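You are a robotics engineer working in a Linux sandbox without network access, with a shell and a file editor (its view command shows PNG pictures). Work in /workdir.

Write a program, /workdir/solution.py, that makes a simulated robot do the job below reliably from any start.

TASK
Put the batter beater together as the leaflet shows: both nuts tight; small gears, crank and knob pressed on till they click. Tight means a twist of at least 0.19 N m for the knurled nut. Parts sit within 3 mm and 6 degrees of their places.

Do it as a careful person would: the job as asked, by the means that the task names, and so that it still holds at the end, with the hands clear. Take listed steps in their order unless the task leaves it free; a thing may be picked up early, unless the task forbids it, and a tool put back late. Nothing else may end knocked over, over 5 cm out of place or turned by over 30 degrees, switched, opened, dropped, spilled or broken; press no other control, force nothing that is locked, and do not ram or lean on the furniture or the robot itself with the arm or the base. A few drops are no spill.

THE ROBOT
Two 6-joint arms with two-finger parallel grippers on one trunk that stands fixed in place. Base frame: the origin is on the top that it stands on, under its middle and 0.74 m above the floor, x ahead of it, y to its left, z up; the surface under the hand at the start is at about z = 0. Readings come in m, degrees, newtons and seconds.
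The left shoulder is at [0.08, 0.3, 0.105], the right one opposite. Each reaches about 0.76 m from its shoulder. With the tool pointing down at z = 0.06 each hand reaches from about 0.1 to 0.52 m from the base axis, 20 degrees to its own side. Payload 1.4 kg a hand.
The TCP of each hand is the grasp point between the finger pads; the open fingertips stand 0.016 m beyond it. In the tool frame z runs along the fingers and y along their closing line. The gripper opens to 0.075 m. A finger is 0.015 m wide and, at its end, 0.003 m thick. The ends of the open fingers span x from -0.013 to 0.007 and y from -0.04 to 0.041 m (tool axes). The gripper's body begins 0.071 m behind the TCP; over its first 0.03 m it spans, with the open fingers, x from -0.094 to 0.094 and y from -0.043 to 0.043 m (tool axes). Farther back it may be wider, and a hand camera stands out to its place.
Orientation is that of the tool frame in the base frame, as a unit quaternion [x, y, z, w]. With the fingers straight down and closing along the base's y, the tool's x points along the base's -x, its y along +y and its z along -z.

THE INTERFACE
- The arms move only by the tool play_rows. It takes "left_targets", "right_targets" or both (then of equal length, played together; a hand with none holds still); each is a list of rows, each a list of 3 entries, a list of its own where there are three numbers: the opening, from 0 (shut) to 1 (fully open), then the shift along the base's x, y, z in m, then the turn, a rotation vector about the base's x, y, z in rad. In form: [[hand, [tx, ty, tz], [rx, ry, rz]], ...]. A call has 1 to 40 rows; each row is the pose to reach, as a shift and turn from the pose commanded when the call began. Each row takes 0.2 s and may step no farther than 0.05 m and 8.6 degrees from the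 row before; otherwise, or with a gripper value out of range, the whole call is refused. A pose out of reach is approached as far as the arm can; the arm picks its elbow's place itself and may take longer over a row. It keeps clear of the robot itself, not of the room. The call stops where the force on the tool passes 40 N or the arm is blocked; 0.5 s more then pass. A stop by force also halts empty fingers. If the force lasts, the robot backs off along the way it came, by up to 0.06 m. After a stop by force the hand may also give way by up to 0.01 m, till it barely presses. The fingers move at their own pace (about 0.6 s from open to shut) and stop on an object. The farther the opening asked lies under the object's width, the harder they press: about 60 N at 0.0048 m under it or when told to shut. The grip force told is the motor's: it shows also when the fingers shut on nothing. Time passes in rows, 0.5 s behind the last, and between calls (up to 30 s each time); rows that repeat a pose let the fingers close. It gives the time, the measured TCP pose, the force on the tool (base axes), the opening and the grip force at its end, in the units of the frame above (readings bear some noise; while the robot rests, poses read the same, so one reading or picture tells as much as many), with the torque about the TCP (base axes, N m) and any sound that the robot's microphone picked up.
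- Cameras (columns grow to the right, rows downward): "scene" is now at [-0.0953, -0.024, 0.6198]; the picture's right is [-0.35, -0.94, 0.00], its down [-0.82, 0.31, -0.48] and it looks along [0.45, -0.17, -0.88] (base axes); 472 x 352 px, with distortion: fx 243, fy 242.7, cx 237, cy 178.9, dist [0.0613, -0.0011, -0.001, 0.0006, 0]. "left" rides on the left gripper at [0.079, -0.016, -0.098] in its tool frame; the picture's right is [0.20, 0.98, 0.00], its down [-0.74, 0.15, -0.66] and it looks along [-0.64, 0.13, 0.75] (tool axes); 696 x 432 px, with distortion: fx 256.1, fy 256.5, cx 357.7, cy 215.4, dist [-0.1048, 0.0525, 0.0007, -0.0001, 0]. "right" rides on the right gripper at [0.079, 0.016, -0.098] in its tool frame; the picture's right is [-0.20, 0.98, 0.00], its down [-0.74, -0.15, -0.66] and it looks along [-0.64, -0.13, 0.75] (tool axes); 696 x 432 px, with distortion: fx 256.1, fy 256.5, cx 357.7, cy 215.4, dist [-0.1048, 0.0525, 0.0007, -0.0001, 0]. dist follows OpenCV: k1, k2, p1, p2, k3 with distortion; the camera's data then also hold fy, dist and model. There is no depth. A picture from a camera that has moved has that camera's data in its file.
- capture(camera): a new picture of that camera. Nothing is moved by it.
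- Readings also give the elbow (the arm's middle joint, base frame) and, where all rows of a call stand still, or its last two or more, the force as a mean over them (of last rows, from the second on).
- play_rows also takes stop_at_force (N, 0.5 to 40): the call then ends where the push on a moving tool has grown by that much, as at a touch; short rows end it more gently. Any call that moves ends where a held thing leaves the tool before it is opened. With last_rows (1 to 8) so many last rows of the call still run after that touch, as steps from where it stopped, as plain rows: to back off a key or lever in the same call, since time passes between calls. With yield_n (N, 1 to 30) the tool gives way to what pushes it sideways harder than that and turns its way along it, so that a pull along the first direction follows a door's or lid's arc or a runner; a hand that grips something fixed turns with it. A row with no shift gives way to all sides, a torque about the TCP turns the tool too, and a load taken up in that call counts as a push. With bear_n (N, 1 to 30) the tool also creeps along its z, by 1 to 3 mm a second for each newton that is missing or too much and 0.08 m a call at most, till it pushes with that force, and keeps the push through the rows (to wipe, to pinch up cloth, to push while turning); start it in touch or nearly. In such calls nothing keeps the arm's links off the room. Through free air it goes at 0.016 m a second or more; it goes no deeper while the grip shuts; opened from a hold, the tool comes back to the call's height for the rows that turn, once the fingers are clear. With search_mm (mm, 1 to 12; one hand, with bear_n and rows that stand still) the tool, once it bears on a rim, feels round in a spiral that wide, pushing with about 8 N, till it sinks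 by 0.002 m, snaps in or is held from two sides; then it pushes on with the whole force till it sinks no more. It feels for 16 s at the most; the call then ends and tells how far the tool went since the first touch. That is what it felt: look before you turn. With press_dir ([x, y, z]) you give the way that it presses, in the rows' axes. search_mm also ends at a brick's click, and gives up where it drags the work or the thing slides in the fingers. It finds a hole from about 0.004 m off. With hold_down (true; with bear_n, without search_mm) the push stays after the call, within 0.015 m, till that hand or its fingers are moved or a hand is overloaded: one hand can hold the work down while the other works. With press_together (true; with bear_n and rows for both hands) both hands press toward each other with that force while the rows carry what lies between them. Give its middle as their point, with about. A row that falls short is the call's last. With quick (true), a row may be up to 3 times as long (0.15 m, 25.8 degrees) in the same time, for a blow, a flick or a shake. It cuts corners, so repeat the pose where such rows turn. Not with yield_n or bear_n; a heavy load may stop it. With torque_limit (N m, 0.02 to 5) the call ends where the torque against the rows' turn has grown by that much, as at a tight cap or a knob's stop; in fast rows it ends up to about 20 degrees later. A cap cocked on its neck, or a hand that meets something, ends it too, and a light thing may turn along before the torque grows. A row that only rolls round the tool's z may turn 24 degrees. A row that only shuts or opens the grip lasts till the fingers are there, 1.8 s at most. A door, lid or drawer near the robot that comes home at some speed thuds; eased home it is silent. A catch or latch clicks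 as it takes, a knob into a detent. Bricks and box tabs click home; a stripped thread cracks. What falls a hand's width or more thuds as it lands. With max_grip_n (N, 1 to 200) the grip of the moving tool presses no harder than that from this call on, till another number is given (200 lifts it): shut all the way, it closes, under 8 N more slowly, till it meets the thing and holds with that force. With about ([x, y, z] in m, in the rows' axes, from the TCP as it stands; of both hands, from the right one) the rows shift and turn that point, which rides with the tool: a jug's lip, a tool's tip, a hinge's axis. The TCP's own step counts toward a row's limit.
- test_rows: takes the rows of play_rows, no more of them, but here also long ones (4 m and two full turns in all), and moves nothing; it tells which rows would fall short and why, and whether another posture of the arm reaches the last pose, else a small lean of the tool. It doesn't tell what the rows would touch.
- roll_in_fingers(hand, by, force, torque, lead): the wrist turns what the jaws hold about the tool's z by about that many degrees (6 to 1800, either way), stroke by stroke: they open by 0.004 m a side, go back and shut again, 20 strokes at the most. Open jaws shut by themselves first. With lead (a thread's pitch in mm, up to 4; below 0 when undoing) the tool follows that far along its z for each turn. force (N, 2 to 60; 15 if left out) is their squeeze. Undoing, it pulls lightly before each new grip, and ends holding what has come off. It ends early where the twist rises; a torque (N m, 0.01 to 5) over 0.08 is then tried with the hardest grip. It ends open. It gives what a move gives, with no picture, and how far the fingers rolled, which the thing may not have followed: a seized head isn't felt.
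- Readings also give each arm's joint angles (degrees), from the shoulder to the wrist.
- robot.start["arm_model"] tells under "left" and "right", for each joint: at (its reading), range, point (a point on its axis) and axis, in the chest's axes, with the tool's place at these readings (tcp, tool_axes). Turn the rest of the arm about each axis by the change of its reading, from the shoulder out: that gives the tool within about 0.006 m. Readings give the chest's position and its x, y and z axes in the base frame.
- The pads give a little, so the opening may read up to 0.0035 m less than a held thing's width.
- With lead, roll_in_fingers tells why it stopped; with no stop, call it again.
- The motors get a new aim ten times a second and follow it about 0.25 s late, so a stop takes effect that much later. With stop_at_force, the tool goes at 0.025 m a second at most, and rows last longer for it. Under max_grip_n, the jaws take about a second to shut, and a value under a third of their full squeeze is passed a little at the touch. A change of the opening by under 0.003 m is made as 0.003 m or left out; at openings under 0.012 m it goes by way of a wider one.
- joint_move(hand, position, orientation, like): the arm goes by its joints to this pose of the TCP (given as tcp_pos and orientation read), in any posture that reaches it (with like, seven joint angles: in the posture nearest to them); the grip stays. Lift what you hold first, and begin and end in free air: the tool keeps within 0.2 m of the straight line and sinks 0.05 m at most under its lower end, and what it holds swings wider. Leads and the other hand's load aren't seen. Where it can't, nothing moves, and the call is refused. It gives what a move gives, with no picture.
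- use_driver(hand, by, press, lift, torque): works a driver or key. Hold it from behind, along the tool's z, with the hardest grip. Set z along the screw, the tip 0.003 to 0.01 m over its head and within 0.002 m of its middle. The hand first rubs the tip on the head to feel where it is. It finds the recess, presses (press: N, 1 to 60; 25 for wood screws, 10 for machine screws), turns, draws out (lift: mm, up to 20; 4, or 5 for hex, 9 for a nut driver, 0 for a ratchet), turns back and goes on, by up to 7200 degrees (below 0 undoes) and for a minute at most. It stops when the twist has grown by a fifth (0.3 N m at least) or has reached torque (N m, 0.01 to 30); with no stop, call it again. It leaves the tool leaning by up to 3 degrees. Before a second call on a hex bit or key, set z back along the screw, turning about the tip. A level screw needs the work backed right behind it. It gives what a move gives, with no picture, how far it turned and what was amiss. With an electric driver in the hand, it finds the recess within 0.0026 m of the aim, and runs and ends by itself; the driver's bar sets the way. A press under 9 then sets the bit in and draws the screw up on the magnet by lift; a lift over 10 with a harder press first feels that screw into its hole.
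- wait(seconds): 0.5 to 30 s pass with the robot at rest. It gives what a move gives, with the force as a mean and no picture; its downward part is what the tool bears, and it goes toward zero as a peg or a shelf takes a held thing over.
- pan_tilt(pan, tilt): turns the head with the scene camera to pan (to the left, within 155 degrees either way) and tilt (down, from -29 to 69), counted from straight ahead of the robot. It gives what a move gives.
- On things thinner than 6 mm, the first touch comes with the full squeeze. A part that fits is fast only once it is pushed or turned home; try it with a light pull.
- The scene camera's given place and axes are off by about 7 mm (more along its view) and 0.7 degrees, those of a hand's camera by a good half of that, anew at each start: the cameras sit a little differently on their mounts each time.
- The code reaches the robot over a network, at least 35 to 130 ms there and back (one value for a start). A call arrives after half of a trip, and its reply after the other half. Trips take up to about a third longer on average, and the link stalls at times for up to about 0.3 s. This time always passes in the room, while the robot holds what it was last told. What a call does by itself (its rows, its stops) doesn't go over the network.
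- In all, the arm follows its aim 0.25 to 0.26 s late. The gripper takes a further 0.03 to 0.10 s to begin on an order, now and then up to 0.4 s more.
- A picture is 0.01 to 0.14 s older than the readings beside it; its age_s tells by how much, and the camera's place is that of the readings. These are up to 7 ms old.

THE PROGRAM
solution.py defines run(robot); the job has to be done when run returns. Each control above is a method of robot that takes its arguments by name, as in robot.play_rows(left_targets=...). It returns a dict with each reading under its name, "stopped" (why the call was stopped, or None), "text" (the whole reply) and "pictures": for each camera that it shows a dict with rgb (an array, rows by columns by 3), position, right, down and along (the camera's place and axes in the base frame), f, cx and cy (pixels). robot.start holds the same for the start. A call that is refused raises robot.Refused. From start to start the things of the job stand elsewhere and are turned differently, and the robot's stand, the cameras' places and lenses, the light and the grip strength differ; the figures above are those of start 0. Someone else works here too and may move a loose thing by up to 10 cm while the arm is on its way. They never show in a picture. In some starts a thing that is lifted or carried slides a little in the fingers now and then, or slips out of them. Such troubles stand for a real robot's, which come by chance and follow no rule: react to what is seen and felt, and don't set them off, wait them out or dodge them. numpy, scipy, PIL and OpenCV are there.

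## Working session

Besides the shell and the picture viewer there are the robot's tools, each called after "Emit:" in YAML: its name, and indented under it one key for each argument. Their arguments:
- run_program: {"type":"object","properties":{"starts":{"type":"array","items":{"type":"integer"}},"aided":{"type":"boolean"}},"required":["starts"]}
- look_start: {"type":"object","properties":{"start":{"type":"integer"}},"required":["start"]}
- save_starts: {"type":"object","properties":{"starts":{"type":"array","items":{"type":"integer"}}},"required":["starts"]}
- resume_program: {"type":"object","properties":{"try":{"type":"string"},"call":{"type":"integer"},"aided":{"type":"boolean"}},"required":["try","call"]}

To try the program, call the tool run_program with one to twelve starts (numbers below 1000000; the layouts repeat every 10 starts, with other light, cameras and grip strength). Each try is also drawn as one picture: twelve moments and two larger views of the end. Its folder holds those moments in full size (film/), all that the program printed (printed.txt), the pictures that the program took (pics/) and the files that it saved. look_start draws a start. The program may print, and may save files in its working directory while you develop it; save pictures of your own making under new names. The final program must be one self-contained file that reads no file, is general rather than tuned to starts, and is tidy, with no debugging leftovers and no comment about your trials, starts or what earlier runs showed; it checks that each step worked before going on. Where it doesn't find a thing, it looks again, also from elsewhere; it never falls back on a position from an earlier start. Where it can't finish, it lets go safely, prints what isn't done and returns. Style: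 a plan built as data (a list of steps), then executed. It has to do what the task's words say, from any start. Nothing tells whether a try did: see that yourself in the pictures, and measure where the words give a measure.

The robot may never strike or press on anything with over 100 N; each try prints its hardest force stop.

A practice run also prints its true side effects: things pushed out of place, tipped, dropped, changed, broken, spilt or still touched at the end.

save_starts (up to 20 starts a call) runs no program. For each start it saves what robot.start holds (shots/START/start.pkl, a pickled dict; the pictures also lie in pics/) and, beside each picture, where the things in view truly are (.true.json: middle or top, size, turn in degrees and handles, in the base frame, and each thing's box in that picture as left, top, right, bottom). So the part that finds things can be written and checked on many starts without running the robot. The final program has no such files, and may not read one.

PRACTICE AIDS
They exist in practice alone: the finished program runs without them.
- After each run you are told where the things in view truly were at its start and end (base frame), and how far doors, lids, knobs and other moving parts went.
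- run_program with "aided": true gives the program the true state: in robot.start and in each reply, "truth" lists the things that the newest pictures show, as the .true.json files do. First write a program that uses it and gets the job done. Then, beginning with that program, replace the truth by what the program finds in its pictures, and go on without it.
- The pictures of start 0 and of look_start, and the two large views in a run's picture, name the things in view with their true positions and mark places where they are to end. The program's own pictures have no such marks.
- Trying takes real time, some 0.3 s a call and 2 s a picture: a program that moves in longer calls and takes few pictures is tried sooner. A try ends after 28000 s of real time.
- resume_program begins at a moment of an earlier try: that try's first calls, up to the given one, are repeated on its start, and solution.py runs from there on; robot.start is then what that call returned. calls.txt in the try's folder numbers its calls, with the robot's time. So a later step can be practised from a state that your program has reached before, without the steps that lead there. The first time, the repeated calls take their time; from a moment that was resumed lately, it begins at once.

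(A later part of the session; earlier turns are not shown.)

```bash
cd /workdir; cat src/a_geometry.py src/b1_solids.py src/b2_shapes.py
```

```text
"""Puts the batter beater together as its leaflet shows.

The arms are first calibrated from their own pictures. Every part has a small solid model whose
outline is fitted to the pictures; one hand carries a part while the other hand's camera watches.
Lengths are in metres and angles in radians unless a name or a comment says otherwise.
"""
import contextlib
import copy
import functools
import itertools

import cv2
import numpy as np
from scipy import ndimage
from scipy.interpolate import CubicSpline
from scipy.sparse.csgraph import dijkstra
from scipy.spatial import ConvexHull, cKDTree
from scipy.spatial.distance import cdist
from scipy.spatial.transform import Rotation

MM = 0.001
DEG = np.pi / 180
X, Y, Z = np.eye(3)
HANDS = ("left", "right")


class Trouble(Exception):
    """A step did not work out; the text says why."""


# ---------------------------------------------------------------- geometry

def unit(v):
    return v / np.maximum(np.linalg.norm(v, axis=-1, keepdims=True), 1e-12)


def shift(x, y=None, z=None):
    """The pose that only translates, by a vector or by three numbers."""
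    pose = np.eye(4)
    pose[:3, 3] = x if y is None else (x, y, z)
    return pose


def turn(vector):
    """The pose that only rotates, by a rotation vector."""
    pose = np.eye(4)
    pose[:3, :3] = cv2.Rodrigues(np.asarray(vector, float))[0]
    return pose


def turns(axis, angles):
    """Rotations about coordinate axis 0, 1 or 2 as a stack of poses."""
    angles = np.asarray(angles, float)
    poses = np.broadcast_to(np.eye(4), angles.shape + (4, 4)).copy()
    i, j = (axis + 1) % 3, (axis + 2) % 3
    poses[..., i, i] = poses[..., j, j] = np.cos(angles)
    poses[..., j, i] = np.sin(angles)
    poses[..., i, j] = -poses[..., j, i]
    return poses


def inv(pose):
    return np.linalg.inv(pose)


def carry(pose, points):
    """Points given in a frame, expressed in that frame's parent."""
    points = np.asarray(points, float)
    origin = pose[..., None, :3, 3] if points.ndim > 1 else pose[..., :3, 3]
    return points @ pose[..., :3, :3].swapaxes(-1, -2) + origin


def rotation_of(pose):
    return Rotation.from_matrix(pose[..., :3, :3]).as_rotvec()


def angle_between(a, b):
    return np.arccos(np.clip(np.sum(unit(a) * unit(b), axis=-1), -1, 1))


def heading(vector):
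    return np.arctan2(vector[..., 1], vector[..., 0])


def wrap(angle):
    return (angle + np.pi) % (2 * np.pi) - np.pi


def adjoint(pose):
    """Maps a twist (shift, then turn) in a frame to the twist in its parent."""
    result = np.zeros((6, 6))
    result[:3, :3] = result[3:, 3:] = pose[:3, :3]
    result[:3, 3:] = np.cross(pose[:3, 3], pose[:3, :3].T).T
    return result


# ---------------------------------------------------------------- solid models

FACES = 20


def hull(points):
    """A convex solid as a fixed number of bounding planes."""
    planes = np.unique(ConvexHull(points).equations.round(7), axis=0)
    return planes[np.arange(FACES) % len(planes)]


def hidden(eye, points, solids):
    """Which points lie behind one of the convex solids."""
    if not len(solids) or not len(points):
        return np.zeros(len(points), bool)
    planes = solids.reshape(-1, 4).astype(np.float32)
    rays = points - eye
    rays = (rays - 0.4 * MM * unit(rays)).astype(np.float32)
    slope = planes[:, :3] @ rays.T + np.float32(1e-12)
    reach = (-(planes[:, :3] @ eye + planes[:, 3]).astype(np.float32)[:, None] / slope).reshape(len(solids), FACES, -1)
    slope = slope.reshape(reach.shape)
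    enter = np.where(slope < 0, reach, 0).max(axis=1)
    leave = np.where(slope > 0, reach, 1).min(axis=1)
    return (np.maximum(enter, 0) < np.minimum(leave, 1)).any(axis=0)


def moved_solids(solids, pose):
    return solids @ inv(pose)


def box_corners(low, high):
    return np.array(list(itertools.product(*zip(low, high))), float)


def thinned(points, cell):
    """One of the points for each cell of a grid."""
    return points[np.unique((points / cell).round(), axis=0, return_index=True)[1]]


def fill(low, high):
    """Spheres, as rows of middle and radius, that about fill a box."""
    low, high = np.array(low), np.array(high)
    radius = (high - low).min() / 2
    counts = 1 + np.ceil((high - low - 2 * radius) / (1.4 * radius) - 0.01).astype(int)
    grid = [np.linspace(a + radius, b - radius, count) for a, b, count in zip(low, high, counts)]
    return np.array([(*middle, 1.15 * radius) for middle in itertools.product(*grid)])


class Round:
    """An upright piece, given in mm: a profile of (radius, height) swept round a point or a rectangle.

    The kind "hole" only has rims, "wall" is a thin shell, and "room" takes up space without an outline.
    Corners of the profile that are named in unseen make no edge in a picture.
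    """

    def __init__(self, profile, at=(0, 0), half=(0, 0), kind="solid", unseen=()):
        self.profile, self.unseen = np.array(profile, float) * MM, unseen
        self.at, self.half, self.kind = np.array(at) * MM, np.array(half) * MM, kind
        ends = self.profile[[0, -1]] * [0, 1]
        self.sides = unit(np.diff(np.vstack([ends[0], self.profile, ends[1]]), axis=0))

    def outline(self, radius, step):
        """Points of the core, outward directions, for the cross-section of this radius."""
        count = max(3, int(radius * np.pi / 2 / step))
        cores, outs = [], []
        for quarter, corner in enumerate(([1, 1], [-1, 1], [-1, -1], [1, -1])):
            angles = (quarter + (np.arange(count) + 0.5) / count) * np.pi / 2
            cores.append(np.tile(self.half * corner, (count, 1)))
            outs.append(np.c_[np.cos(angles), np.sin(angles)])
            out = np.round([np.cos((quarter + 1) * np.pi / 2), np.sin((quarter + 1) * np.pi / 2)])
            run = np.abs(out[::-1]) * self.half
            along = np.linspace(-1, 1, int(1.2 * run.sum() / step))
            cores.append(out * self.half + along[:, None] * run)
            outs.append(np.tile(out, (len(along), 1)))
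        return np.vstack(cores) + self.at, np.vstack(outs)

    def edges(self, eye, step):
        """Rows of point, direction, weight and place in the profile for what may show as an edge."""
        rows = [np.zeros((0, 8))]
        if self.kind == "room":
            return rows[0]
        for index, (radius, height) in enumerate(self.profile):
            if index in self.unseen:
                continue
            core, out = self.outline(radius, step)
            flat = core + radius * out
            away, above = np.sum((eye[:2] - flat) * out, axis=1), eye[2] - height
            below_side, above_side = self.sides[index:index + 2]
            first, second = (side[1] * away - side[0] * above > 0 for side in (below_side, above_side))
            bend = below_side[0] * above_side[1] - below_side[1] * above_side[0]
            if self.kind == "hole":
                weight = np.full(len(flat), float((above > 0) == (index > 0)))
            else:
                weight = (first != second) * (bend > 0) + (first & second) * (abs(bend) > 0.5) * 0.4
            rows.append(np.c_[flat, np.full(len(flat), height), -out[:, 1], out[:, 0], 0 * weight, weight,
                              np.full(len(flat), index)][weight > 0])
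        if self.kind != "hole":
            rows += self.flanks(eye, step)
        return np.vstack(rows)

    def flanks(self, eye, step):
        rows = []
        corners = np.unique(box_corners(-self.half, self.half), axis=0)
        for index, (low, high) in enumerate(zip(self.profile, self.profile[1:])):
            rise = high - low
            count = int(round(np.linalg.norm(rise) / step))
            if rise[1] < 0.5 * MM or not count or {index, index + 1} <= set(self.unseen):
                continue
            share = (np.arange(count) + 0.5) / count
            section = low + share[:, None] * rise
            for corner in corners:
                toward = eye[:2] - self.at - corner
                cosine = (low[0] + rise[0] / rise[1] * (eye[2] - low[1])) / np.linalg.norm(toward)
                if abs(cosine) >= 1:
                    continue
                for angle in heading(toward) + np.arccos(cosine) * np.array([1, -1]):
                    out = np.array([np.cos(angle), np.sin(angle)])
                    if (out * corner >= 0).all():
                        rest = np.tile([*unit(np.r_[rise[0] * out, rise[1]]), 1], (count, 1))
                        rows.append(np.c_[self.at + corner + section[:, :1] * out, section[:, 1], rest, index + share])
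        return rows

    def solids(self):
        """Convex solids just inside the piece, for what it hides."""
        if self.kind in ("hole", "room"):
            return []
        angles = (np.arange(16) + 0.5) * np.pi / 8
        out = np.c_[np.cos(angles), np.sin(angles)]
        core = self.at + np.sign(out) * self.half
        solids = []
        for low, high in zip(self.profile, self.profile[1:]):
            if high[1] - low[1] < 1.1 * MM:
                continue
            ends = [(low[0] - 0.2 * MM, low[1] + 0.1 * MM), (high[0] - 0.2 * MM, high[1] - 0.1 * MM)]
            rings = np.array([np.c_[core + (r - cut) * out, np.full(16, z)] for r, z in ends for cut in (0, 0.5 * MM)])
            if self.kind == "wall":
                solids += [hull(rings[:, [k - 1, k]].reshape(-1, 3)) for k in range(16)]
            else:
                solids.append(hull(rings[::2].reshape(-1, 3)))
        return solids

    def surface(self):
        """Points on the skin, for keeping clear of it."""
        if self.kind == "hole":
            return np.zeros((0, 3))
        step = np.clip(0.08 * (self.half.max() + self.profile[:, 0].max()), 2.5 * MM, 5 * MM)
        path = self.profile if self.kind == "wall" else np.vstack([self.profile[0] * [0, 1], self.profile,
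                                                                   self.profile[-1] * [0, 1]])
        points = []
        for low, high in zip(path, path[1:]):
            for radius, height in np.linspace(low, high, 2 + int(np.linalg.norm(high - low) / step)):
                core, out = self.outline(radius, step)
                points.append(np.c_[core + radius * out, np.full(len(out), height)])
        if self.half.all():
            grid = [np.linspace(a - h, a + h, 2 + int(2 * h / step)) for a, h in zip(self.at, self.half)]
            points.append(np.array(list(itertools.product(*grid, self.profile[[0, -1], 1]))))
        return thinned(np.vstack(points), 0.7 * step)


class Teeth:
    """A ring of thin upright fins, given in mm by the corners of one as (radius, height)."""

    at = half = np.zeros(2)

    def __init__(self, count, profile):
        self.profile, self.turns = np.array(profile) * MM, turns(2, np.arange(count) * 2 * np.pi / count)
        self.corners = carry(self.turns, np.insert(self.profile, 1, 0, axis=1))

    def edges(self, eye, step):
        rows = []
        for index, run in enumerate(np.diff(self.corners, axis=1).swapaxes(0, 1)):
            count = max(1, round(np.linalg.norm(run[0]) / step))
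            rows += [np.c_[self.corners[:, index] + share * run, unit(run), np.tile([0.6, index], (len(run), 1))]
                     for share in (np.arange(count) + 0.5) / count]
        return np.vstack(rows)

    def solids(self):
        fin = box_corners(*(np.insert(end, 1, 0) + side * 0.3 * MM * (X - Y + Z) for end, side in ((self.profile.min(axis=0), 1), (self.profile.max(axis=0), -1))))
        return [hull(corners) for corners in carry(self.turns, fin)]

    def surface(self):
        return self.corners.reshape(-1, 3)


class Bows:
    """Four bows of wire round the axis, given in mm by the wire's radius and by points along one as (radius, height)."""

    at = half = np.zeros(2)

    def __init__(self, radius, profile):
        self.radius, self.profile = radius * MM, np.array(profile) * MM
        self.curve = CubicSpline(np.r_[0, np.linalg.norm(np.diff(self.profile, axis=0), axis=1).cumsum()], np.insert(self.profile, 1, 0, axis=1))
        self.turns = turns(2, np.arange(4) * np.pi / 2)

    def edges(self, eye, step):
        runs = np.arange(step, self.curve.x[-1], 2 * step)
        points, along = (carry(self.turns, self.curve(runs, order)).reshape(-1, 3) for order in (0, 1))
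        aside = self.radius * unit(np.cross(along, points - eye))
        return np.vstack([np.c_[points + side * aside, unit(along), np.ones(len(points)), np.tile(runs, 4)] for side in (1, -1)])

    def solids(self):
        return []

    def surface(self):
        return carry(self.turns, self.curve(self.curve.x)).reshape(-1, 3)


class Shape:
    """A rigid thing made of upright pieces."""

    def __init__(self, *pieces):
        self.pieces = pieces
        self.solids = np.array([solid for piece in pieces for solid in piece.solids()])
        self.cloud = np.vstack([piece.surface() for piece in pieces])
        self.middle = (self.cloud.min(axis=0) + self.cloud.max(axis=0)) / 2
        self.radius = np.linalg.norm(self.cloud - self.middle, axis=1).max()
        self.sparse = thinned(self.cloud, np.clip(0.1 * self.radius, 3 * MM, 12 * MM))
        self.height = self.cloud[:, 2].max()
        self.overturn = shift(self.height * Z) @ turns(1, np.pi)
        self.is_round = not any(piece.at.any() or piece.half.any() for piece in pieces)

    def edges(self, eye, spacing):
        """Edge rows as seen from the eye, about this angle apart, with their piece's number."""
        rows = []
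        for number, piece in enumerate(self.pieces):
            distance = max(np.linalg.norm(eye - [*piece.at, piece.profile[:, 1].mean()]), 0.08)
            found = piece.edges(eye, spacing * distance)
            rows.append(np.c_[found, np.full(len(found), number)])
        return np.vstack(rows)


class Gripper:
    """The fingers at a given gap and the hand behind them, in the tool's frame."""

    OUTER_EDGE = np.array([(5.9, 2.74, 14.53), (5.93, 7.62, -12.67), (5.84, 23.63, -50.73), (5.8, 24.5, -71)]) * MM
    FAR_EDGE = np.array([(-6.5, -0.12, 13.11), (-28.13, 0.75, -10.85), (-55.57, 2.86, -40.57), (-84, 4, -71)]) * MM
    TIP_EDGE = np.array([(4.07, 0.1, 14.76), (-6.88, 0.08, 14.07)]) * MM
    SECTIONS = np.array([(16, -5, 0, 2.5), (-12, -29, 0.7, 7.5), (-51, -65, 2.9, 23.7), (-71, -84, 3.5, 24.5)]) * MM
    MIDDLE = 0.6 * MM * Y
    BODY = (((-0.094, -0.043, -0.102), (0.007, 0.043, -0.068)), ((-0.08, -0.036, -0.2), (-0.008, 0.036, -0.1)))
    HEELS = np.array([(-86, y, -58, 10) for y in (-24, -8, 8, 24)]) * MM
    CAMERA = (((0.062, -0.034, -0.126), (0.098, 0.034, -0.086)), ((-0.01, -0.02, -0.15), (0.07, 0.02, -0.11)))

    def __init__(self, gap):
        self.lines, pieces = [], [box_corners(*box) for box in self.BODY]
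        for side in (1, -1):
            outer, far, tip = ((edge + gap / 2 * Y) * [1, side, 1] + self.MIDDLE
                               for edge in (self.OUTER_EDGE, self.FAR_EDGE, self.TIP_EDGE))
            self.lines += [outer[:2], outer[1:3], far[:2], far[1:3], tip]
            rings = [[(x, side * (y + gap / 2), z) for x in (6 * MM, back) for y in (inner, outside)]
                     for z, back, inner, outside in self.SECTIONS] + self.MIDDLE
            pieces += [rings[k:k + 2].reshape(-1, 3) for k in range(3)]
        self.solids = np.array([hull(piece) for piece in pieces])
        self.spheres = np.vstack([fill(*box) for box in self.BODY + self.CAMERA] + [self.HEELS, self.finger(gap, 1), self.finger(gap, -1)])

    def finger(self, gap, side):
        spheres = []
        for z in np.array([14.6, 12, 8.7, 4.7, 0, -5.5, -12, -19, -27, -37, -49, -62]) * MM:
            back, inner, outer = (np.interp(-z, -self.SECTIONS[:, 0], column) for column in self.SECTIONS.T[1:])
            spheres.append(fill((back, gap / 2 + inner, z - (outer - inner) / 2), (6 * MM, gap / 2 + outer, z + (outer - inner) / 2)))
        return np.vstack(spheres) * [1, side, 1, 1] + np.r_[self.MIDDLE, 0]

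    def edges(self, eye, spacing):
        rows = []
        for number, (start, end) in enumerate(self.lines):
            share = np.linspace(0.06, 0.94, 14)
            rows.append(np.c_[start + share[:, None] * (end - start), np.tile([*unit(end - start), 1], (14, 1)),
                              share, np.full(14, number)])
        return np.vstack(rows)


@functools.lru_cache(maxsize=None)
def gripper_at(tenths):
    return Gripper(tenths * 0.1 * MM)


def gripper(gap):
    return gripper_at(round(gap / (0.1 * MM)))


def rod(radius, low, high, tip=0.0, **how):
    """A cylinder, with a chamfer of the given height at its top."""
    top = [(radius, high - tip), (radius - min(tip, 1.4), high)] if tip else [(radius, high)]
    return Round([(radius, low)] + top, **how)


def hole(radius, low, high, at=(0, 0), unseen=()):
    return Round([(radius, low), (radius, high)], at, kind="hole", unseen=unseen)


def plate(length, width, corner, low, high, at=(0, 0), **how):
    return rod(corner, low, high, at=at, half=(length / 2 - corner, width / 2 - corner), **how)


POSTS = ((92.2, 0), (-92.2, 0))
SHAFTS = ((32.5, 0), (-32.5, 0))
CRANK_PIN = (58, 0)
SHAPES = {
    "stand": Shape(plate(229.7, 134.4, 30, 3, 14.5),
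                   *(Round([(5.8, 14.5), (5.8, 110.7), (4.8, 111.7), (2.85, 111.7), (2.85, 162.3), (1.6, 164.3)], at)
                     for at in POSTS)),
    "pot": Shape(Round([(67.3, 0), (67.3, 83), (66.9, 84.3)], kind="wall", unseen=(1,)), rod(64, 0, 3, kind="room"),
                 *(rod(2.45, 3, 59, 2.5, at=at) for at in SHAFTS),
                 *(plate(46, 27.9, 7, 67.7, 81, (side * 84.7, 0)) for side in (1, -1)),
                 *(hole(6.4, 67.7, 81, at) for at in POSTS)),
    "beater": Shape(Round([(5.85, 0), (5.85, 90), (4.9, 91), (2.9, 91), (2.9, 111.2), (1.5, 113.7)]),
                    Round([(12, 1), (21, 15), (21, 42), (10, 60)], kind="room")),
    "bridge": Shape(plate(212, 44, 12.3, 0, 8), rod(3.7, 8, 22.5, 2),
                    *(hole(3.15, 0, 8, at) for at in POSTS), *(hole(3, 0, 8, at) for at in SHAFTS)),
    "small gear": Shape(rod(7.4, 7, 18.3, 0.6, unseen=(0,)), rod(12, 0, 8, kind="room")),
    "drive gear": Shape(Round([(18.8, 0), (18.8, 7.4), (8.9, 7.4), (8.9, 34.3), (7.4, 35.8), (3.95, 35.8), (3.95, 44), (3, 45)],
                              unseen=(0,)), rod(22.5, 0, 7.4, kind="room")),
    "sleeve": Shape(rod(7.6, 0, 20.8), hole(4.1, 0, 20.8)),
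    "cover": Shape(plate(212, 50, 12.7, 0, 7.4), hole(9, 0, 7.4), *(hole(3.65, 0, 7.4, at) for at in POSTS)),
    "nut": Shape(rod(12.15, 0, 11.7, 0.8), hole(3.1, 0, 11.7)),
    "crank": Shape(rod(10.7, 0, 13.3), plate(62, 14, 6, 0, 11.1, (35, 0)), rod(2.9, 11.1, 29.8, 1, at=CRANK_PIN),
                   hole(4.3, 0, 9, unseen=(1,))),
    "knob": Shape(Round([(9.1, 0), (8.6, 19.6), (11.2, 23), (12.7, 29), (12, 34), (8.1, 37.8), (3, 39)]),
                  hole(3.5, 0, 18, unseen=(1,))),
    "board": Shape(plate(279.6, 210, 1, 0, 7.9), *(rod(2.3, 7.9, 36, at=(96, y)) for y in (-30, 55))),
}


class Detail:
    """A round thing's shape as it shows from close by, the share of those edges that a picture shows, and the turns to try."""

    def __init__(self, outline, spins, *pieces):
        self.shape, self.outline, self.spins = Shape(*pieces), outline, turns(2, np.array(spins) * DEG)


DETAILS = {
    "small gear": Detail(0.37, (0,), Round([(8.4, 0), (8.4, 8.4), (7.3, 8.4), (7.3, 17.4), (6.7, 18)], unseen=(2,)),
                         Teeth(12, [(8.4, 0), (12.1, 0.4), (12.1, 6.7), (8.4, 8.4)])),
    "beater": Detail(0.4, (0, 18, 36, 54, 72), SHAPES["beater"].pieces[0],
                     Bows(0.95, [(6, 4.3), (11.3, 2.3), (17.6, 3.6), (22.4, 7.5), (27.1, 18.9), (27.3, 30.1), (22.7, 44.3), (13.3, 56), (6, 59.3)])),
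}


class Look:
    """How a kind of thing shows on the table.

    outline is the share of its model's edges that a picture shows. colour is its brightness, redness and blueness
    against the table's, in logarithms; shiny things show by their edges. rests are the rotation vectors, in degrees,
    with which it can lie still, and perches the heights at which it may lie.
    """

    def __init__(self, count, outline, colour=None, rests=((0, 0, 0),), shiny=False, perches=(0,), seen_at=12):
        self.count, self.outline, self.colour, self.shiny = count, outline, colour and np.array(colour), shiny
        self.rests = [turn(np.array(rest) * DEG) for rest in rests]
        self.perches, self.seen_at = np.array(perches) * MM, seen_at * MM


BLACK = (-1.57, 0.05, -0.04)
UPRIGHT, OVERTURNED, ON_SIDE = (0, 0, 0), (180, 0, 0), (90, 0, 0)
LOOKS = {
    "stand": Look(1, 0.55, (-0.64, -0.41, -0.39)),
    "board": Look(1, 0.65, (-0.64, 0.39, -0.29)),
    "pot": Look(1, 0.4, shiny=True, seen_at=80),
    "cover": Look(1, 0.62, (-0.93, 1.28, -0.19), perches=(0, 17)),
    "bridge": Look(1, 0.58, (-0.37, 0.12, -0.11), perches=(0, 17)),
    "drive gear": Look(1, 0.37, (-0.94, 0.43, -1.26), (UPRIGHT, (112, 0, 0))),
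    "knob": Look(1, 0.42, (-0.75, 1.06, -0.13), (UPRIGHT, (82, 0, 0))),
    "sleeve": Look(2, 0.48, BLACK, (UPRIGHT, ON_SIDE)),
    "small gear": Look(2, 0.54, (0, 0.12, -0.125), (UPRIGHT, OVERTURNED, (117, 0, 0))),
    "nut": Look(2, 0.55, (-0.2, 0.1, -0.07), (UPRIGHT, ON_SIDE), shiny=True),
    "beater": Look(2, 0.4, None, (UPRIGHT, (103, 0, 0)), shiny=True),
    "crank": Look(1, 0.4, (-0.25, 0.08, -0.06), (UPRIGHT, ON_SIDE, (-90, 0, 0)), shiny=True),
}
LARGE = ("stand", "board", "pot", "cover", "bridge")
SMALL = tuple(kind for kind in LOOKS if kind not in LARGE)
```

```bash
cd /workdir; cat src/c_kinematics.py src/d_vision.py
```

```text
# ---------------------------------------------------------------- kinematics

JOINT_AXES = (2, 1, 1, 1, 0, 2)
LINKS = (shift(0.02, 0, 0), shift(0, 0, 0.264), shift(-0.06, 0, 0.245), shift(0, 0, 0.074), np.eye(4),
         shift(0.044, 0, 0.1663))
LOWEST = np.array([-140, -88, 2, -88, -88, -118]) * DEG
HIGHEST = np.array([140, 118, 175, 88, 88, 118]) * DEG
REACHES = np.array([0.45, 0.45, 0.4, 0.25, 0.18, 0.12])
STIFFNESS = np.array([80, 80, 80, 10, 10, 10.0])
FRICTION = np.array([0.4, 0.7, 0.55, 0.6, 0.5, 0.38]) * DEG
BACKLASH = np.array([0.15, 0, 0, 0, 0, 0.04]) * DEG
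PLAY = np.array([0.07, 0.06, 0.06, 0.07, 0.08, 0.08]) * DEG
SAG = np.array([0, 0.03, 0.08, 0.2, 0.58, 0]) * DEG
MASSES = ((1.2, 1, (0, 0, 0.13)), (0.9, 2, (-0.04, 0, 0.17)), (0.45, 3, (0, 0, 0.06)), (0.9, 5, (0.01, 0, 0.056)))
CAMERA_TURN = {"left": (-34.35, -27.97, 74.72), "right": (-29.49, -36.25, 96.84)}
LIMBS = ((0, (-0.04, -0.04, -0.105), (0.055, 0.04, 0.04)), (1, (-0.036, -0.05, -0.03), (0.036, 0.05, 0.1)),
         (1, (-0.033, -0.04, 0.1), (0.033, 0.04, 0.3)), (2, (-0.095, -0.036, -0.03), (0.0, 0.036, 0.06)),
         (2, (-0.092, -0.036, 0.06), (-0.028, 0.036, 0.275)), (3, (-0.095, -0.032, 0.04), (-0.025, 0.032, 0.106)),
         (3, (-0.05, -0.04, -0.03), (0.03, 0.04, 0.045)))


def joint_frames(base, angles):
    """The frame of each joint, then the tool's."""
    pose, frames = base, []
    for joint, (axis, link) in enumerate(zip(JOINT_AXES, LINKS)):
        frames.append(pose @ turns(axis, angles[..., joint]))
        pose = frames[-1] @ link
    return np.stack(frames + [pose], axis=-3)


def joint_angles(base, poses):
    """The joint angles that reach tool poses; not a number where the arm is too short."""
    wrist = inv(base) @ poses @ inv(LINKS[5])
    swing = heading(wrist[..., :3, 3])
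    wrist = turns(2, -swing) @ wrist
    pitch = np.arctan2(wrist[..., 0, 2], wrist[..., 2, 2]) % (2 * np.pi)
    lean = -np.arcsin(np.clip(wrist[..., 1, 2], -1, 1))
    roll = np.arctan2(wrist[..., 1, 0], wrist[..., 1, 1])
    out = wrist[..., 0, 3] - LINKS[0][0, 3] - LINKS[3][2, 3] * np.sin(pitch)
    up = wrist[..., 2, 3] - LINKS[3][2, 3] * np.cos(pitch)
    upper, fore = LINKS[1][2, 3], np.linalg.norm(LINKS[2][:3, 3])
    with np.errstate(invalid="ignore"):
        bend = np.arccos((out ** 2 + up ** 2 - upper ** 2 - fore ** 2) / (2 * upper * fore))
    shoulder = wrap(np.arctan2(out, up) - np.arctan2(fore * np.sin(bend), upper + fore * np.cos(bend)))
    elbow = bend - np.arctan2(LINKS[2][0, 3], LINKS[2][2, 3])
    return np.stack([swing, shoulder, elbow, wrap(pitch - shoulder - elbow), lean, roll], axis=-1)


def jacobian(frames, point):
    """For each joint: the motion of a point that rides with the tool, and the tool's turn."""
    axes = frames[range(6), :3, JOINT_AXES]
    return np.hstack([np.cross(axes, point - frames[:6, :3, 3]), axes]).T


def gravity(q):
    """Torque of the arm's own weight at each joint."""
    frames = joint_frames(np.eye(4), q)
    torque = np.zeros(q.shape)
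    for mass, link, middle in MASSES:
        middle = carry(frames[..., link, :, :], middle)
        for joint in range(1, link + 1):
            frame = frames[..., joint, :3, :]
            moment = np.cross(middle - frame[..., 3], -9.81 * mass * Z)
            torque[..., joint] += np.sum(moment * frame[..., JOINT_AXES[joint]], axis=-1)
    return torque


def slack(q):
    """Angle left to the nearest joint limit or to a straight elbow; negative where out of reach."""
    left = np.minimum(np.minimum(q - LOWEST, HIGHEST - q).min(axis=-1), (q[..., 2] - 24 * DEG) / 2)
    return np.nan_to_num(left, nan=-1.0)


class Chain:
    """An arm as the robot reckons it from its motors' angles q, and as it truly is."""

    def __init__(self, hand):
        self.side = 1 if hand == "left" else -1
        self.base = self.read_base = shift(0.06, 0.3 * self.side, 0.105)
        self.mount = self.read_mount = turn(np.array(CAMERA_TURN[hand]) * DEG) @ shift(0, 0.00374, -0.1265)
        self.offsets, self.sag, self.trim = np.zeros(6), SAG, np.zeros(6)

    def motors(self, angles, place):
        """The motors' angles from a reading's seven rounded angles and its place of the tool."""
        q = (np.delete(angles, 2) - [0, 0, 0, 0, 90, 0]) * [-self.side, 1, 1, 1, -self.side, -self.side] * DEG
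        frames = self.read_frames(q)
        moves = jacobian(frames, frames[6, :3, 3])[:3]
        return q + moves.T @ np.linalg.solve(moves @ moves.T + 0.005 * np.eye(3), place - frames[6, :3, 3])

    def read_frames(self, q):
        return joint_frames(self.read_base, q)

    def read_pose(self, q):
        return self.read_frames(q)[..., 6, :, :]

    def true_angles(self, q):
        return q + self.offsets + self.trim + self.sag * gravity(q)

    def frames(self, q):
        return joint_frames(self.base, self.true_angles(q))

    def tool(self, q):
        return self.frames(q)[..., 6, :, :]

    def solve(self, poses):
        """The motors' angles that truly reach tool poses."""
        q = joint_angles(self.base, poses) - self.offsets - self.trim
        return q - self.sag * gravity(q)

    def reach(self, poses, pivot=(0, 0, 0)):
        """Like solve, but the tool leans outward about a point of its frame where the wrist cannot bend far enough."""
        places = carry(poses, pivot)
        for _ in range(4):
            q = self.solve(poses)
            excess = np.clip(np.nan_to_num(q[..., 3] - HIGHEST[3] + 1.5 * DEG), 0, 1)
            swing = turns(2, np.nan_to_num(q[..., 0]))
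            poses = swing @ turns(1, -0.8 * excess) @ swing.swapaxes(-1, -2) @ poses
            poses[..., :3, 3] += places - carry(poses, pivot)
        return q


LIMB_SOLIDS = [(link, hull(box_corners(low, high))) for link, low, high in LIMBS]
LIMB_SPHERES = [(link, np.array(spheres) * MM) for link, spheres in enumerate((
    [(14, 0, 0, 50)],
    [(-12, 0, -8, 55), (2, 0, 42, 42), (0, 0, 80, 38), (0, 0, 115, 38), (0, 0, 150, 38), (0, 0, 185, 40), (-2, 0, 215, 46), (-3, 0, 261, 56)],
    [(-50, 35, 23, 50), (-50, -35, 23, 50), (-64, 0, 79, 42), (-60, 0, 120, 37), (-60, 0, 160, 37), (-56, 0, 202, 40), (-61, 0, 242, 48)],
    [(-69, 0, 52, 34), (-70, 0, 77, 36), (-40, 0, 25, 30), (-1, 0, 14, 47)]))]
CAMERA_SOLID = hull(box_corners((-0.016, -0.016, -0.03), (0.016, 0.016, -0.002)))


def robot_solids(chains, picture):
    """Solids that cover both arms as they stood for a picture, but not the camera that took it."""
    solids = []
    for hand, chain in chains.items():
        frames = chain.frames(picture.joints[hand])
        tool = picture.pose @ inv(chain.mount) if hand == picture.camera else frames[6]
        solids += list(moved_solids(gripper(picture.gaps[hand]).solids, tool))
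        solids += [moved_solids(solid, frames[link]) for link, solid in LIMB_SOLIDS]
        if hand != picture.camera:
            solids.append(moved_solids(CAMERA_SOLID, tool @ chain.mount))
    return np.array(solids)


def arm_spheres(frames, gap, load=None, coarse=False):
    """Middles and radii of spheres that cover an arm and points that its hand carries, and the link of each."""
    hand = gripper(gap).spheres if load is None else np.vstack([gripper(gap).spheres, np.c_[load, np.zeros(len(load))]])
    groups = LIMB_SPHERES + [(6, hand[(hand[:, 3] > 13 * MM) | (np.arange(len(hand)) % 4 == 0)] if coarse else hand)]
    middles = np.concatenate([carry(frames[..., link, :, :], spheres[:, :3]) for link, spheres in groups], axis=-2)
    return (middles, np.concatenate([spheres[:, 3] for _, spheres in groups]),
            np.concatenate([np.full(len(spheres), link) for link, spheres in groups]))


# ---------------------------------------------------------------- pictures and fitting

class Picture:
    """One camera's picture with its lens, and what the arms did when it was taken."""

    def __init__(self, camera, data):
        self.camera, self.joints, self.gaps = camera, {}, {}
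        self.rgb = np.asarray(data["rgb"], np.uint8)
        self.size = np.array(self.rgb.shape[1::-1])
        self.focal = np.array([data["f"], data.get("fy", data["f"])])
        self.centre = np.array([data["cx"], data["cy"]])
        self.lens = np.array(data.get("dist", np.zeros(5)), float)
        self.pose = shift(data["position"])
        self.pose[:3, :3] = Rotation.from_matrix(np.c_[data["right"], data["down"], data["along"]]).as_matrix()
        self.slopes = self.features = None
        self.blockers = np.zeros((0, FACES, 4))

    def pixels(self, local):
        """Pixels of points given in the camera's frame; points out of its sight land outside."""
        flat = local[..., :2] / np.maximum(local[..., 2:], 1e-3)
        flat = flat / np.maximum(1, np.linalg.norm(flat, axis=-1, keepdims=True) / 2)
        a, b = flat[..., 0], flat[..., 1]
        k1, k2, p1, p2, k3 = self.lens
        square = a * a + b * b
        scale = 1 + square * (k1 + square * (k2 + square * k3))
        bent = [a * scale + 2 * p1 * a * b + p2 * (square + 2 * a * a),
                b * scale + p1 * (square + 2 * b * b) + 2 * p2 * a * b]
        return np.where(local[..., 2:] > 0.01, np.stack(bent, axis=-1) * self.focal + self.centre, -1e3)

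    def project(self, points):
        return self.pixels(carry(inv(self.pose), points))

    def rays(self, pixels):
        """Directions in the camera's frame, with a depth of one."""
        matrix = np.array([[self.focal[0], 0, self.centre[0]], [0, self.focal[1], self.centre[1]], [0, 0, 1]])
        flat = cv2.undistortPointsIter(np.array(pixels, float).reshape(-1, 1, 2), matrix, self.lens, None, None,
                                       (cv2.TERM_CRITERIA_COUNT, 15, 0))[:, 0]
        return np.c_[flat, np.ones(len(flat))]

    def shows(self, pixels, margin=4):
        return ((pixels > margin) & (pixels < self.size - 1 - margin)).all(axis=-1)

    def covered(self, solids, margin):
        """Which pixels show one of the solids, or lie within a margin of those."""
        grid = np.mgrid[2:self.size[1]:4, 2:self.size[0]:4][::-1].transpose(1, 2, 0)
        mask = [hidden(self.pose[:3, 3], carry(self.pose, self.rays(row)), solids) for row in grid]
        mask = cv2.resize(np.uint8(mask), tuple(self.size), interpolation=cv2.INTER_NEAREST)
        return cv2.dilate(mask, cv2.getStructuringElement(cv2.MORPH_ELLIPSE, (2 * margin + 1,) * 2)) > 0

    def prepare(self):
        """Colour gradients, and a map of edge directions that is alike for faint and strong edges."""
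        if self.slopes is None:
            image = cv2.GaussianBlur(self.rgb.astype(np.float32), (0, 0), 0.6)
            image *= 130 / max(np.percentile(image, 70), 1)
            across, down = (cv2.Scharr(image, cv2.CV_32F, dx, 1 - dx) / 32 for dx in (1, 0))
            xx, yy, xy = (cv2.GaussianBlur((a * b).sum(axis=2), (0, 0), 0.6)
                          for a, b in ((across, across), (down, down), (across, down)))
            scale = 0.5 * (xx + yy) + 0.5 * cv2.dilate(xx + yy, np.ones((3, 3), np.uint8)) + 25
            self.slopes, self.grain = [packed(across), packed(down)], packed(np.dstack([(xx - yy) / scale, 2 * xy / scale]))

    def agreement(self, pixels, normals):
        """From -1 to 1: how well the picture has an edge with that normal at those pixels."""
        self.prepare()
        grain = sample(self.grain, pixels)
        return grain[..., 0] * (normals[:, 0] ** 2 - normals[:, 1] ** 2) + 2 * grain[..., 1] * normals.prod(axis=1)

    def crossings(self, pixels, normals, reach):
        """Offsets in pixels and strengths of the clearest edges along each normal."""
        self.prepare()
        offsets = np.arange(-reach - 0.5, reach + 0.6, 0.5)
        line = pixels[:, None] + offsets[:, None] * normals[:, None]
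        tangents = (normals @ [[0, 1], [-1, 0]])[:, None]
        across, down = (sum(sample(slope, line + k * tangents) for k in (-1, 0, 1)) / 3 for slope in self.slopes)
        nx, ny = normals.T[:, :, None, None]
        strength = np.linalg.norm(across * nx + down * ny, axis=2)
        skew = np.linalg.norm(across * ny - down * nx, axis=2)[:, 1:-1]
        before, here, after = strength[:, :-2], strength[:, 1:-1], strength[:, 2:]
        place = offsets[1:-1] + 0.25 * (before - after) / np.minimum(before - 2 * here + after, -1e-6)
        clear = np.maximum(here ** 2 - 2 * skew ** 2 - 2, 0) / (here ** 2 + 30) * ((here > before) & (here >= after))
        best = np.argsort(-clear * np.exp(-0.5 * (offsets[1:-1] / reach) ** 2), axis=1)[:, :4]
        return np.take_along_axis(place.clip(-99, 99), best, 1), np.take_along_axis(clear, best, 1)


def packed(image):
    """An image in sixty-fourths, which takes half the memory."""
    return np.int16(np.clip(64 * image, -32000, 32000).round())


def sample(image, pixels):
    """Bilinear values of a plain or packed image at an array of pixels."""
    flat = pixels.reshape(-1, 2).astype(np.float32)
    grid = np.vstack([flat, np.zeros((-len(flat) % 1024, 2), np.float32)]).reshape(-1, 1024, 2)
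    values = cv2.remap(image, grid, None, cv2.INTER_LINEAR) if len(flat) else image[:0]
    values = np.float32(values) / 64 if image.dtype == np.int16 else values
    return values.reshape((-1,) + image.shape[2:])[:len(flat)].reshape(pixels.shape[:-1] + image.shape[2:])


class Fit:
    """Finds the poses of cameras and things that best explain the edges in some pictures.

    A frame is a list of factors: fixed poses, and small motions that are linear in the unknowns.
    The unknowns are scaled so that each is expected within about one of zero.
    """

    SPACING = 0.01

    def __init__(self):
        self.x = np.zeros(0)
        self.views, self.things = [], []
        self.information = None

    def loose(self, spread, joint=None):
        """A factor that moves by the six spreads (or the columns of a matrix) given, or about a joint's axis."""
        basis = np.asarray(spread, float)
        if joint is not None:
            basis = np.eye(6)[:, [3 + JOINT_AXES[joint]]] * basis
        elif basis.ndim == 1:
            basis = np.diag(basis)[:, basis > 0]
        index = len(self.x) + np.arange(basis.shape[1])
        self.x = np.r_[self.x, np.zeros(len(index))]
        return basis, index

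    def motion(self, factor):
        basis, index = factor
        return basis @ self.x[index]

    def evaluate(self, frame):
        """A frame's pose, and its twist in the base frame for each unknown."""
        pose, twists = np.eye(4), np.zeros((6, len(self.x)))
        for factor in frame:
            if isinstance(factor, tuple):
                motion = self.motion(factor)
                pose = pose @ shift(motion[:3])
                twists[:, factor[1]] += adjoint(pose) @ factor[0]
                pose = pose @ turn(motion[3:])
            else:
                pose = pose @ factor
        return pose, twists

    def pose(self, frame):
        return self.evaluate(frame)[0]

    def view(self, picture, frame):
        """Adds a picture with its camera's frame."""
        self.views.append((picture, frame))

    def thing(self, shape, frame, trust=1.0, only=None):
        """Adds a thing, seen by all pictures or only by some, and returns its number."""
        self.things.append((shape, frame, trust, only))
        return len(self.things) - 1

    def attention(self, points):
        """How much edges at these points of the room count."""
        return 1.0

    def trace(self, wanted):
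        """For each picture and wanted thing: the visible edge points and how the unknowns move them."""
        placed = [self.evaluate(frame) for _, frame, _, _ in self.things]
        for picture, frame in self.views:
            camera, camera_twists = self.evaluate(frame)
            picture.pose, eye, back = camera, camera[:3, 3], inv(camera)
            present = [k for k, thing in enumerate(self.things) if thing[3] is None or picture in thing[3]]
            bulky = [k for k in present if isinstance(self.things[k][0], Shape)]
            sight = {k: carry(placed[k][0], self.things[k][0].middle) - eye for k in bulky}
            width = {k: np.arcsin(min(1, self.things[k][0].radius / np.linalg.norm(sight[k]))) for k in bulky}
            for number in (k for k in wanted if k in present):
                (shape, _, trust, _), (pose, twists) = self.things[number], placed[number]
                if number in bulky and angle_between(sight[number], camera[:3, 2]) > 65 * DEG + width[number]:
                    continue
                rows = shape.edges(carry(inv(pose), eye), self.SPACING)
                points = carry(pose, rows[:, :3])
                keep = picture.shows(picture.pixels(carry(back, points)))
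                if number in bulky:
                    solids = [moved_solids(self.things[k][0].solids, placed[k][0]) for k in bulky
                              if angle_between(sight[k], sight[number]) < width[k] + width[number]]
                    keep[keep] = ~hidden(eye, points[keep], np.concatenate([picture.blockers] + solids))
                if keep.sum() < 3:
                    continue
                rows, points = rows[keep], points[keep]
                pixels = picture.pixels(carry(back, points))
                lens = (picture.pixels(carry(back, points + 1e-5 * np.eye(3)[:, None])) - pixels).transpose(1, 2, 0) / 1e-5
                along = np.einsum("nij,nj->ni", lens, rows[:, 3:6] @ pose[:3, :3].T)
                density = np.linalg.norm(along, axis=1) / np.linalg.norm(lens[:, 0], axis=1)
                yield dict(picture=picture, thing=number, pixels=pixels, rows=rows,
                           normals=unit(along) @ [[0, 1], [-1, 0]],
                           weights=trust * rows[:, 6] * np.minimum(density, 1) * self.attention(points),
                           lens=np.concatenate([lens, np.cross(points[:, None], lens)], axis=2),
                           twists=twists - camera_twists)

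    def seek(self, numbers, index, rng, tries=1500, width=1.3):
        """Moves some unknowns to where these things' outlines agree best with the pictures; tells how well."""
        traces = list(self.trace(numbers))
        total = sum(len(trace["pixels"]) for trace in traces)
        parts = []
        for trace in traces:
            some = slice(None, None, 1 + total // 500)
            parts.append((trace, some, trace["lens"][some] @ trace["twists"][:, index]))
        if not parts:
            return 0.0
        mass = sum(trace["weights"][some].sum() for trace, some, _ in parts)
        guesses = np.vstack([np.zeros(len(index)), width * rng.standard_normal((tries, len(index))) - self.x[index]])
        for scatter in (0.3, 0.15, 0.07, 0.03, 0):
            score = -0.007 * np.sum(((guesses + self.x[index]) / width) ** 2, axis=1)
            for trace, some, moves in parts:
                pixels = trace["pixels"][some] + np.tensordot(guesses, moves, (1, 2))
                score += trace["picture"].agreement(pixels, trace["normals"][some]) @ trace["weights"][some] / mass
            best = guesses[np.argsort(-score)[:tries // 75]]
            guesses = np.vstack([best, best.repeat(14, axis=0) + scatter * rng.standard_normal((14 * len(best), len(index)))])
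        self.x[index] += best[0]
        return score.max()

    def seek_detail(self, number, detail, index, rng):
        """Gives a round thing its detailed shape, and seeks it in each of the turns that it may have."""
        frame, spin, results = self.things[number][1], self.loose(np.eye(6)[5] * 9 * DEG), []
        start = self.x
        for turned in detail.spins:
            self.x, self.things[number] = start.copy(), (detail.shape, frame + [turned, spin], 1.0, None)
            results.append((self.seek([number], np.r_[index, spin[1]], rng), self.x, self.things[number]))
        score, self.x, self.things[number] = max(results, key=lambda result: result[0])
        return score

    def refine(self, numbers=None, reaches=(3, 1.5), extra=None):
        """Draws the outlines onto the nearest edges; extra gives further information and its pull."""
        numbers = range(len(self.things)) if numbers is None else numbers
        for reach in reaches:
            prior, pull = np.eye(len(self.x)), -self.x
            if extra:
                more = extra(self)
                prior, pull = prior + more[0], pull + more[1]
            groups = []
            for trace in self.trace(numbers):
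                used = np.flatnonzero(np.abs(trace["twists"]).sum(axis=0) > 1e-12)
                moves = np.einsum("ni,nij->nj", trace["normals"], trace["lens"])
                groups.append((used, trace["twists"][:, used], moves, trace["weights"],
                               *trace["picture"].crossings(trace["pixels"], trace["normals"], reach + 1)))
            step = np.zeros(len(self.x))
            for blur in np.geomspace(0.7 * reach, max(0.55, 0.3 * reach), 5):
                information, gradient = prior.copy(), pull.copy()
                for used, twists, moves, weights, places, strengths in groups:
                    likely = strengths * np.exp(-0.5 * ((places - (moves @ (twists @ step[used]))[:, None]) / blur) ** 2)
                    likely *= (weights / (likely.sum(axis=1) + 0.15) / (blur ** 2 + 0.5))[:, None]
                    information[np.ix_(used, used)] += twists.T @ (moves.T * likely.sum(axis=1)) @ moves @ twists
                    gradient[used] += twists.T @ (moves.T @ (likely * places).sum(axis=1))
                step = np.linalg.solve(information, gradient)
            self.x += step
            self.information = information

    def support(self, number):
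        """How well a thing's outline is borne out (0 to 1), and how much of it is in sight."""
        total = mass = 0.0
        for trace in self.trace([number]):
            places, strengths = trace["picture"].crossings(trace["pixels"], trace["normals"], 1.5)
            total += (strengths * np.exp(-0.5 * (places / 0.9) ** 2)).max(axis=1) @ trace["weights"]
            mass += trace["weights"].sum()
        return total / max(mass, 1e-9), mass

    def doubt(self, frame, other, point):
        """Covariance of where a point of one frame lies against another frame."""
        (pose, twists), (_, others) = self.evaluate(frame), self.evaluate(other)
        twists = twists - others
        moves = twists[:3] + np.cross(twists[3:].T, carry(pose, point)).T
        return moves @ np.linalg.solve(self.information, moves.T)
```

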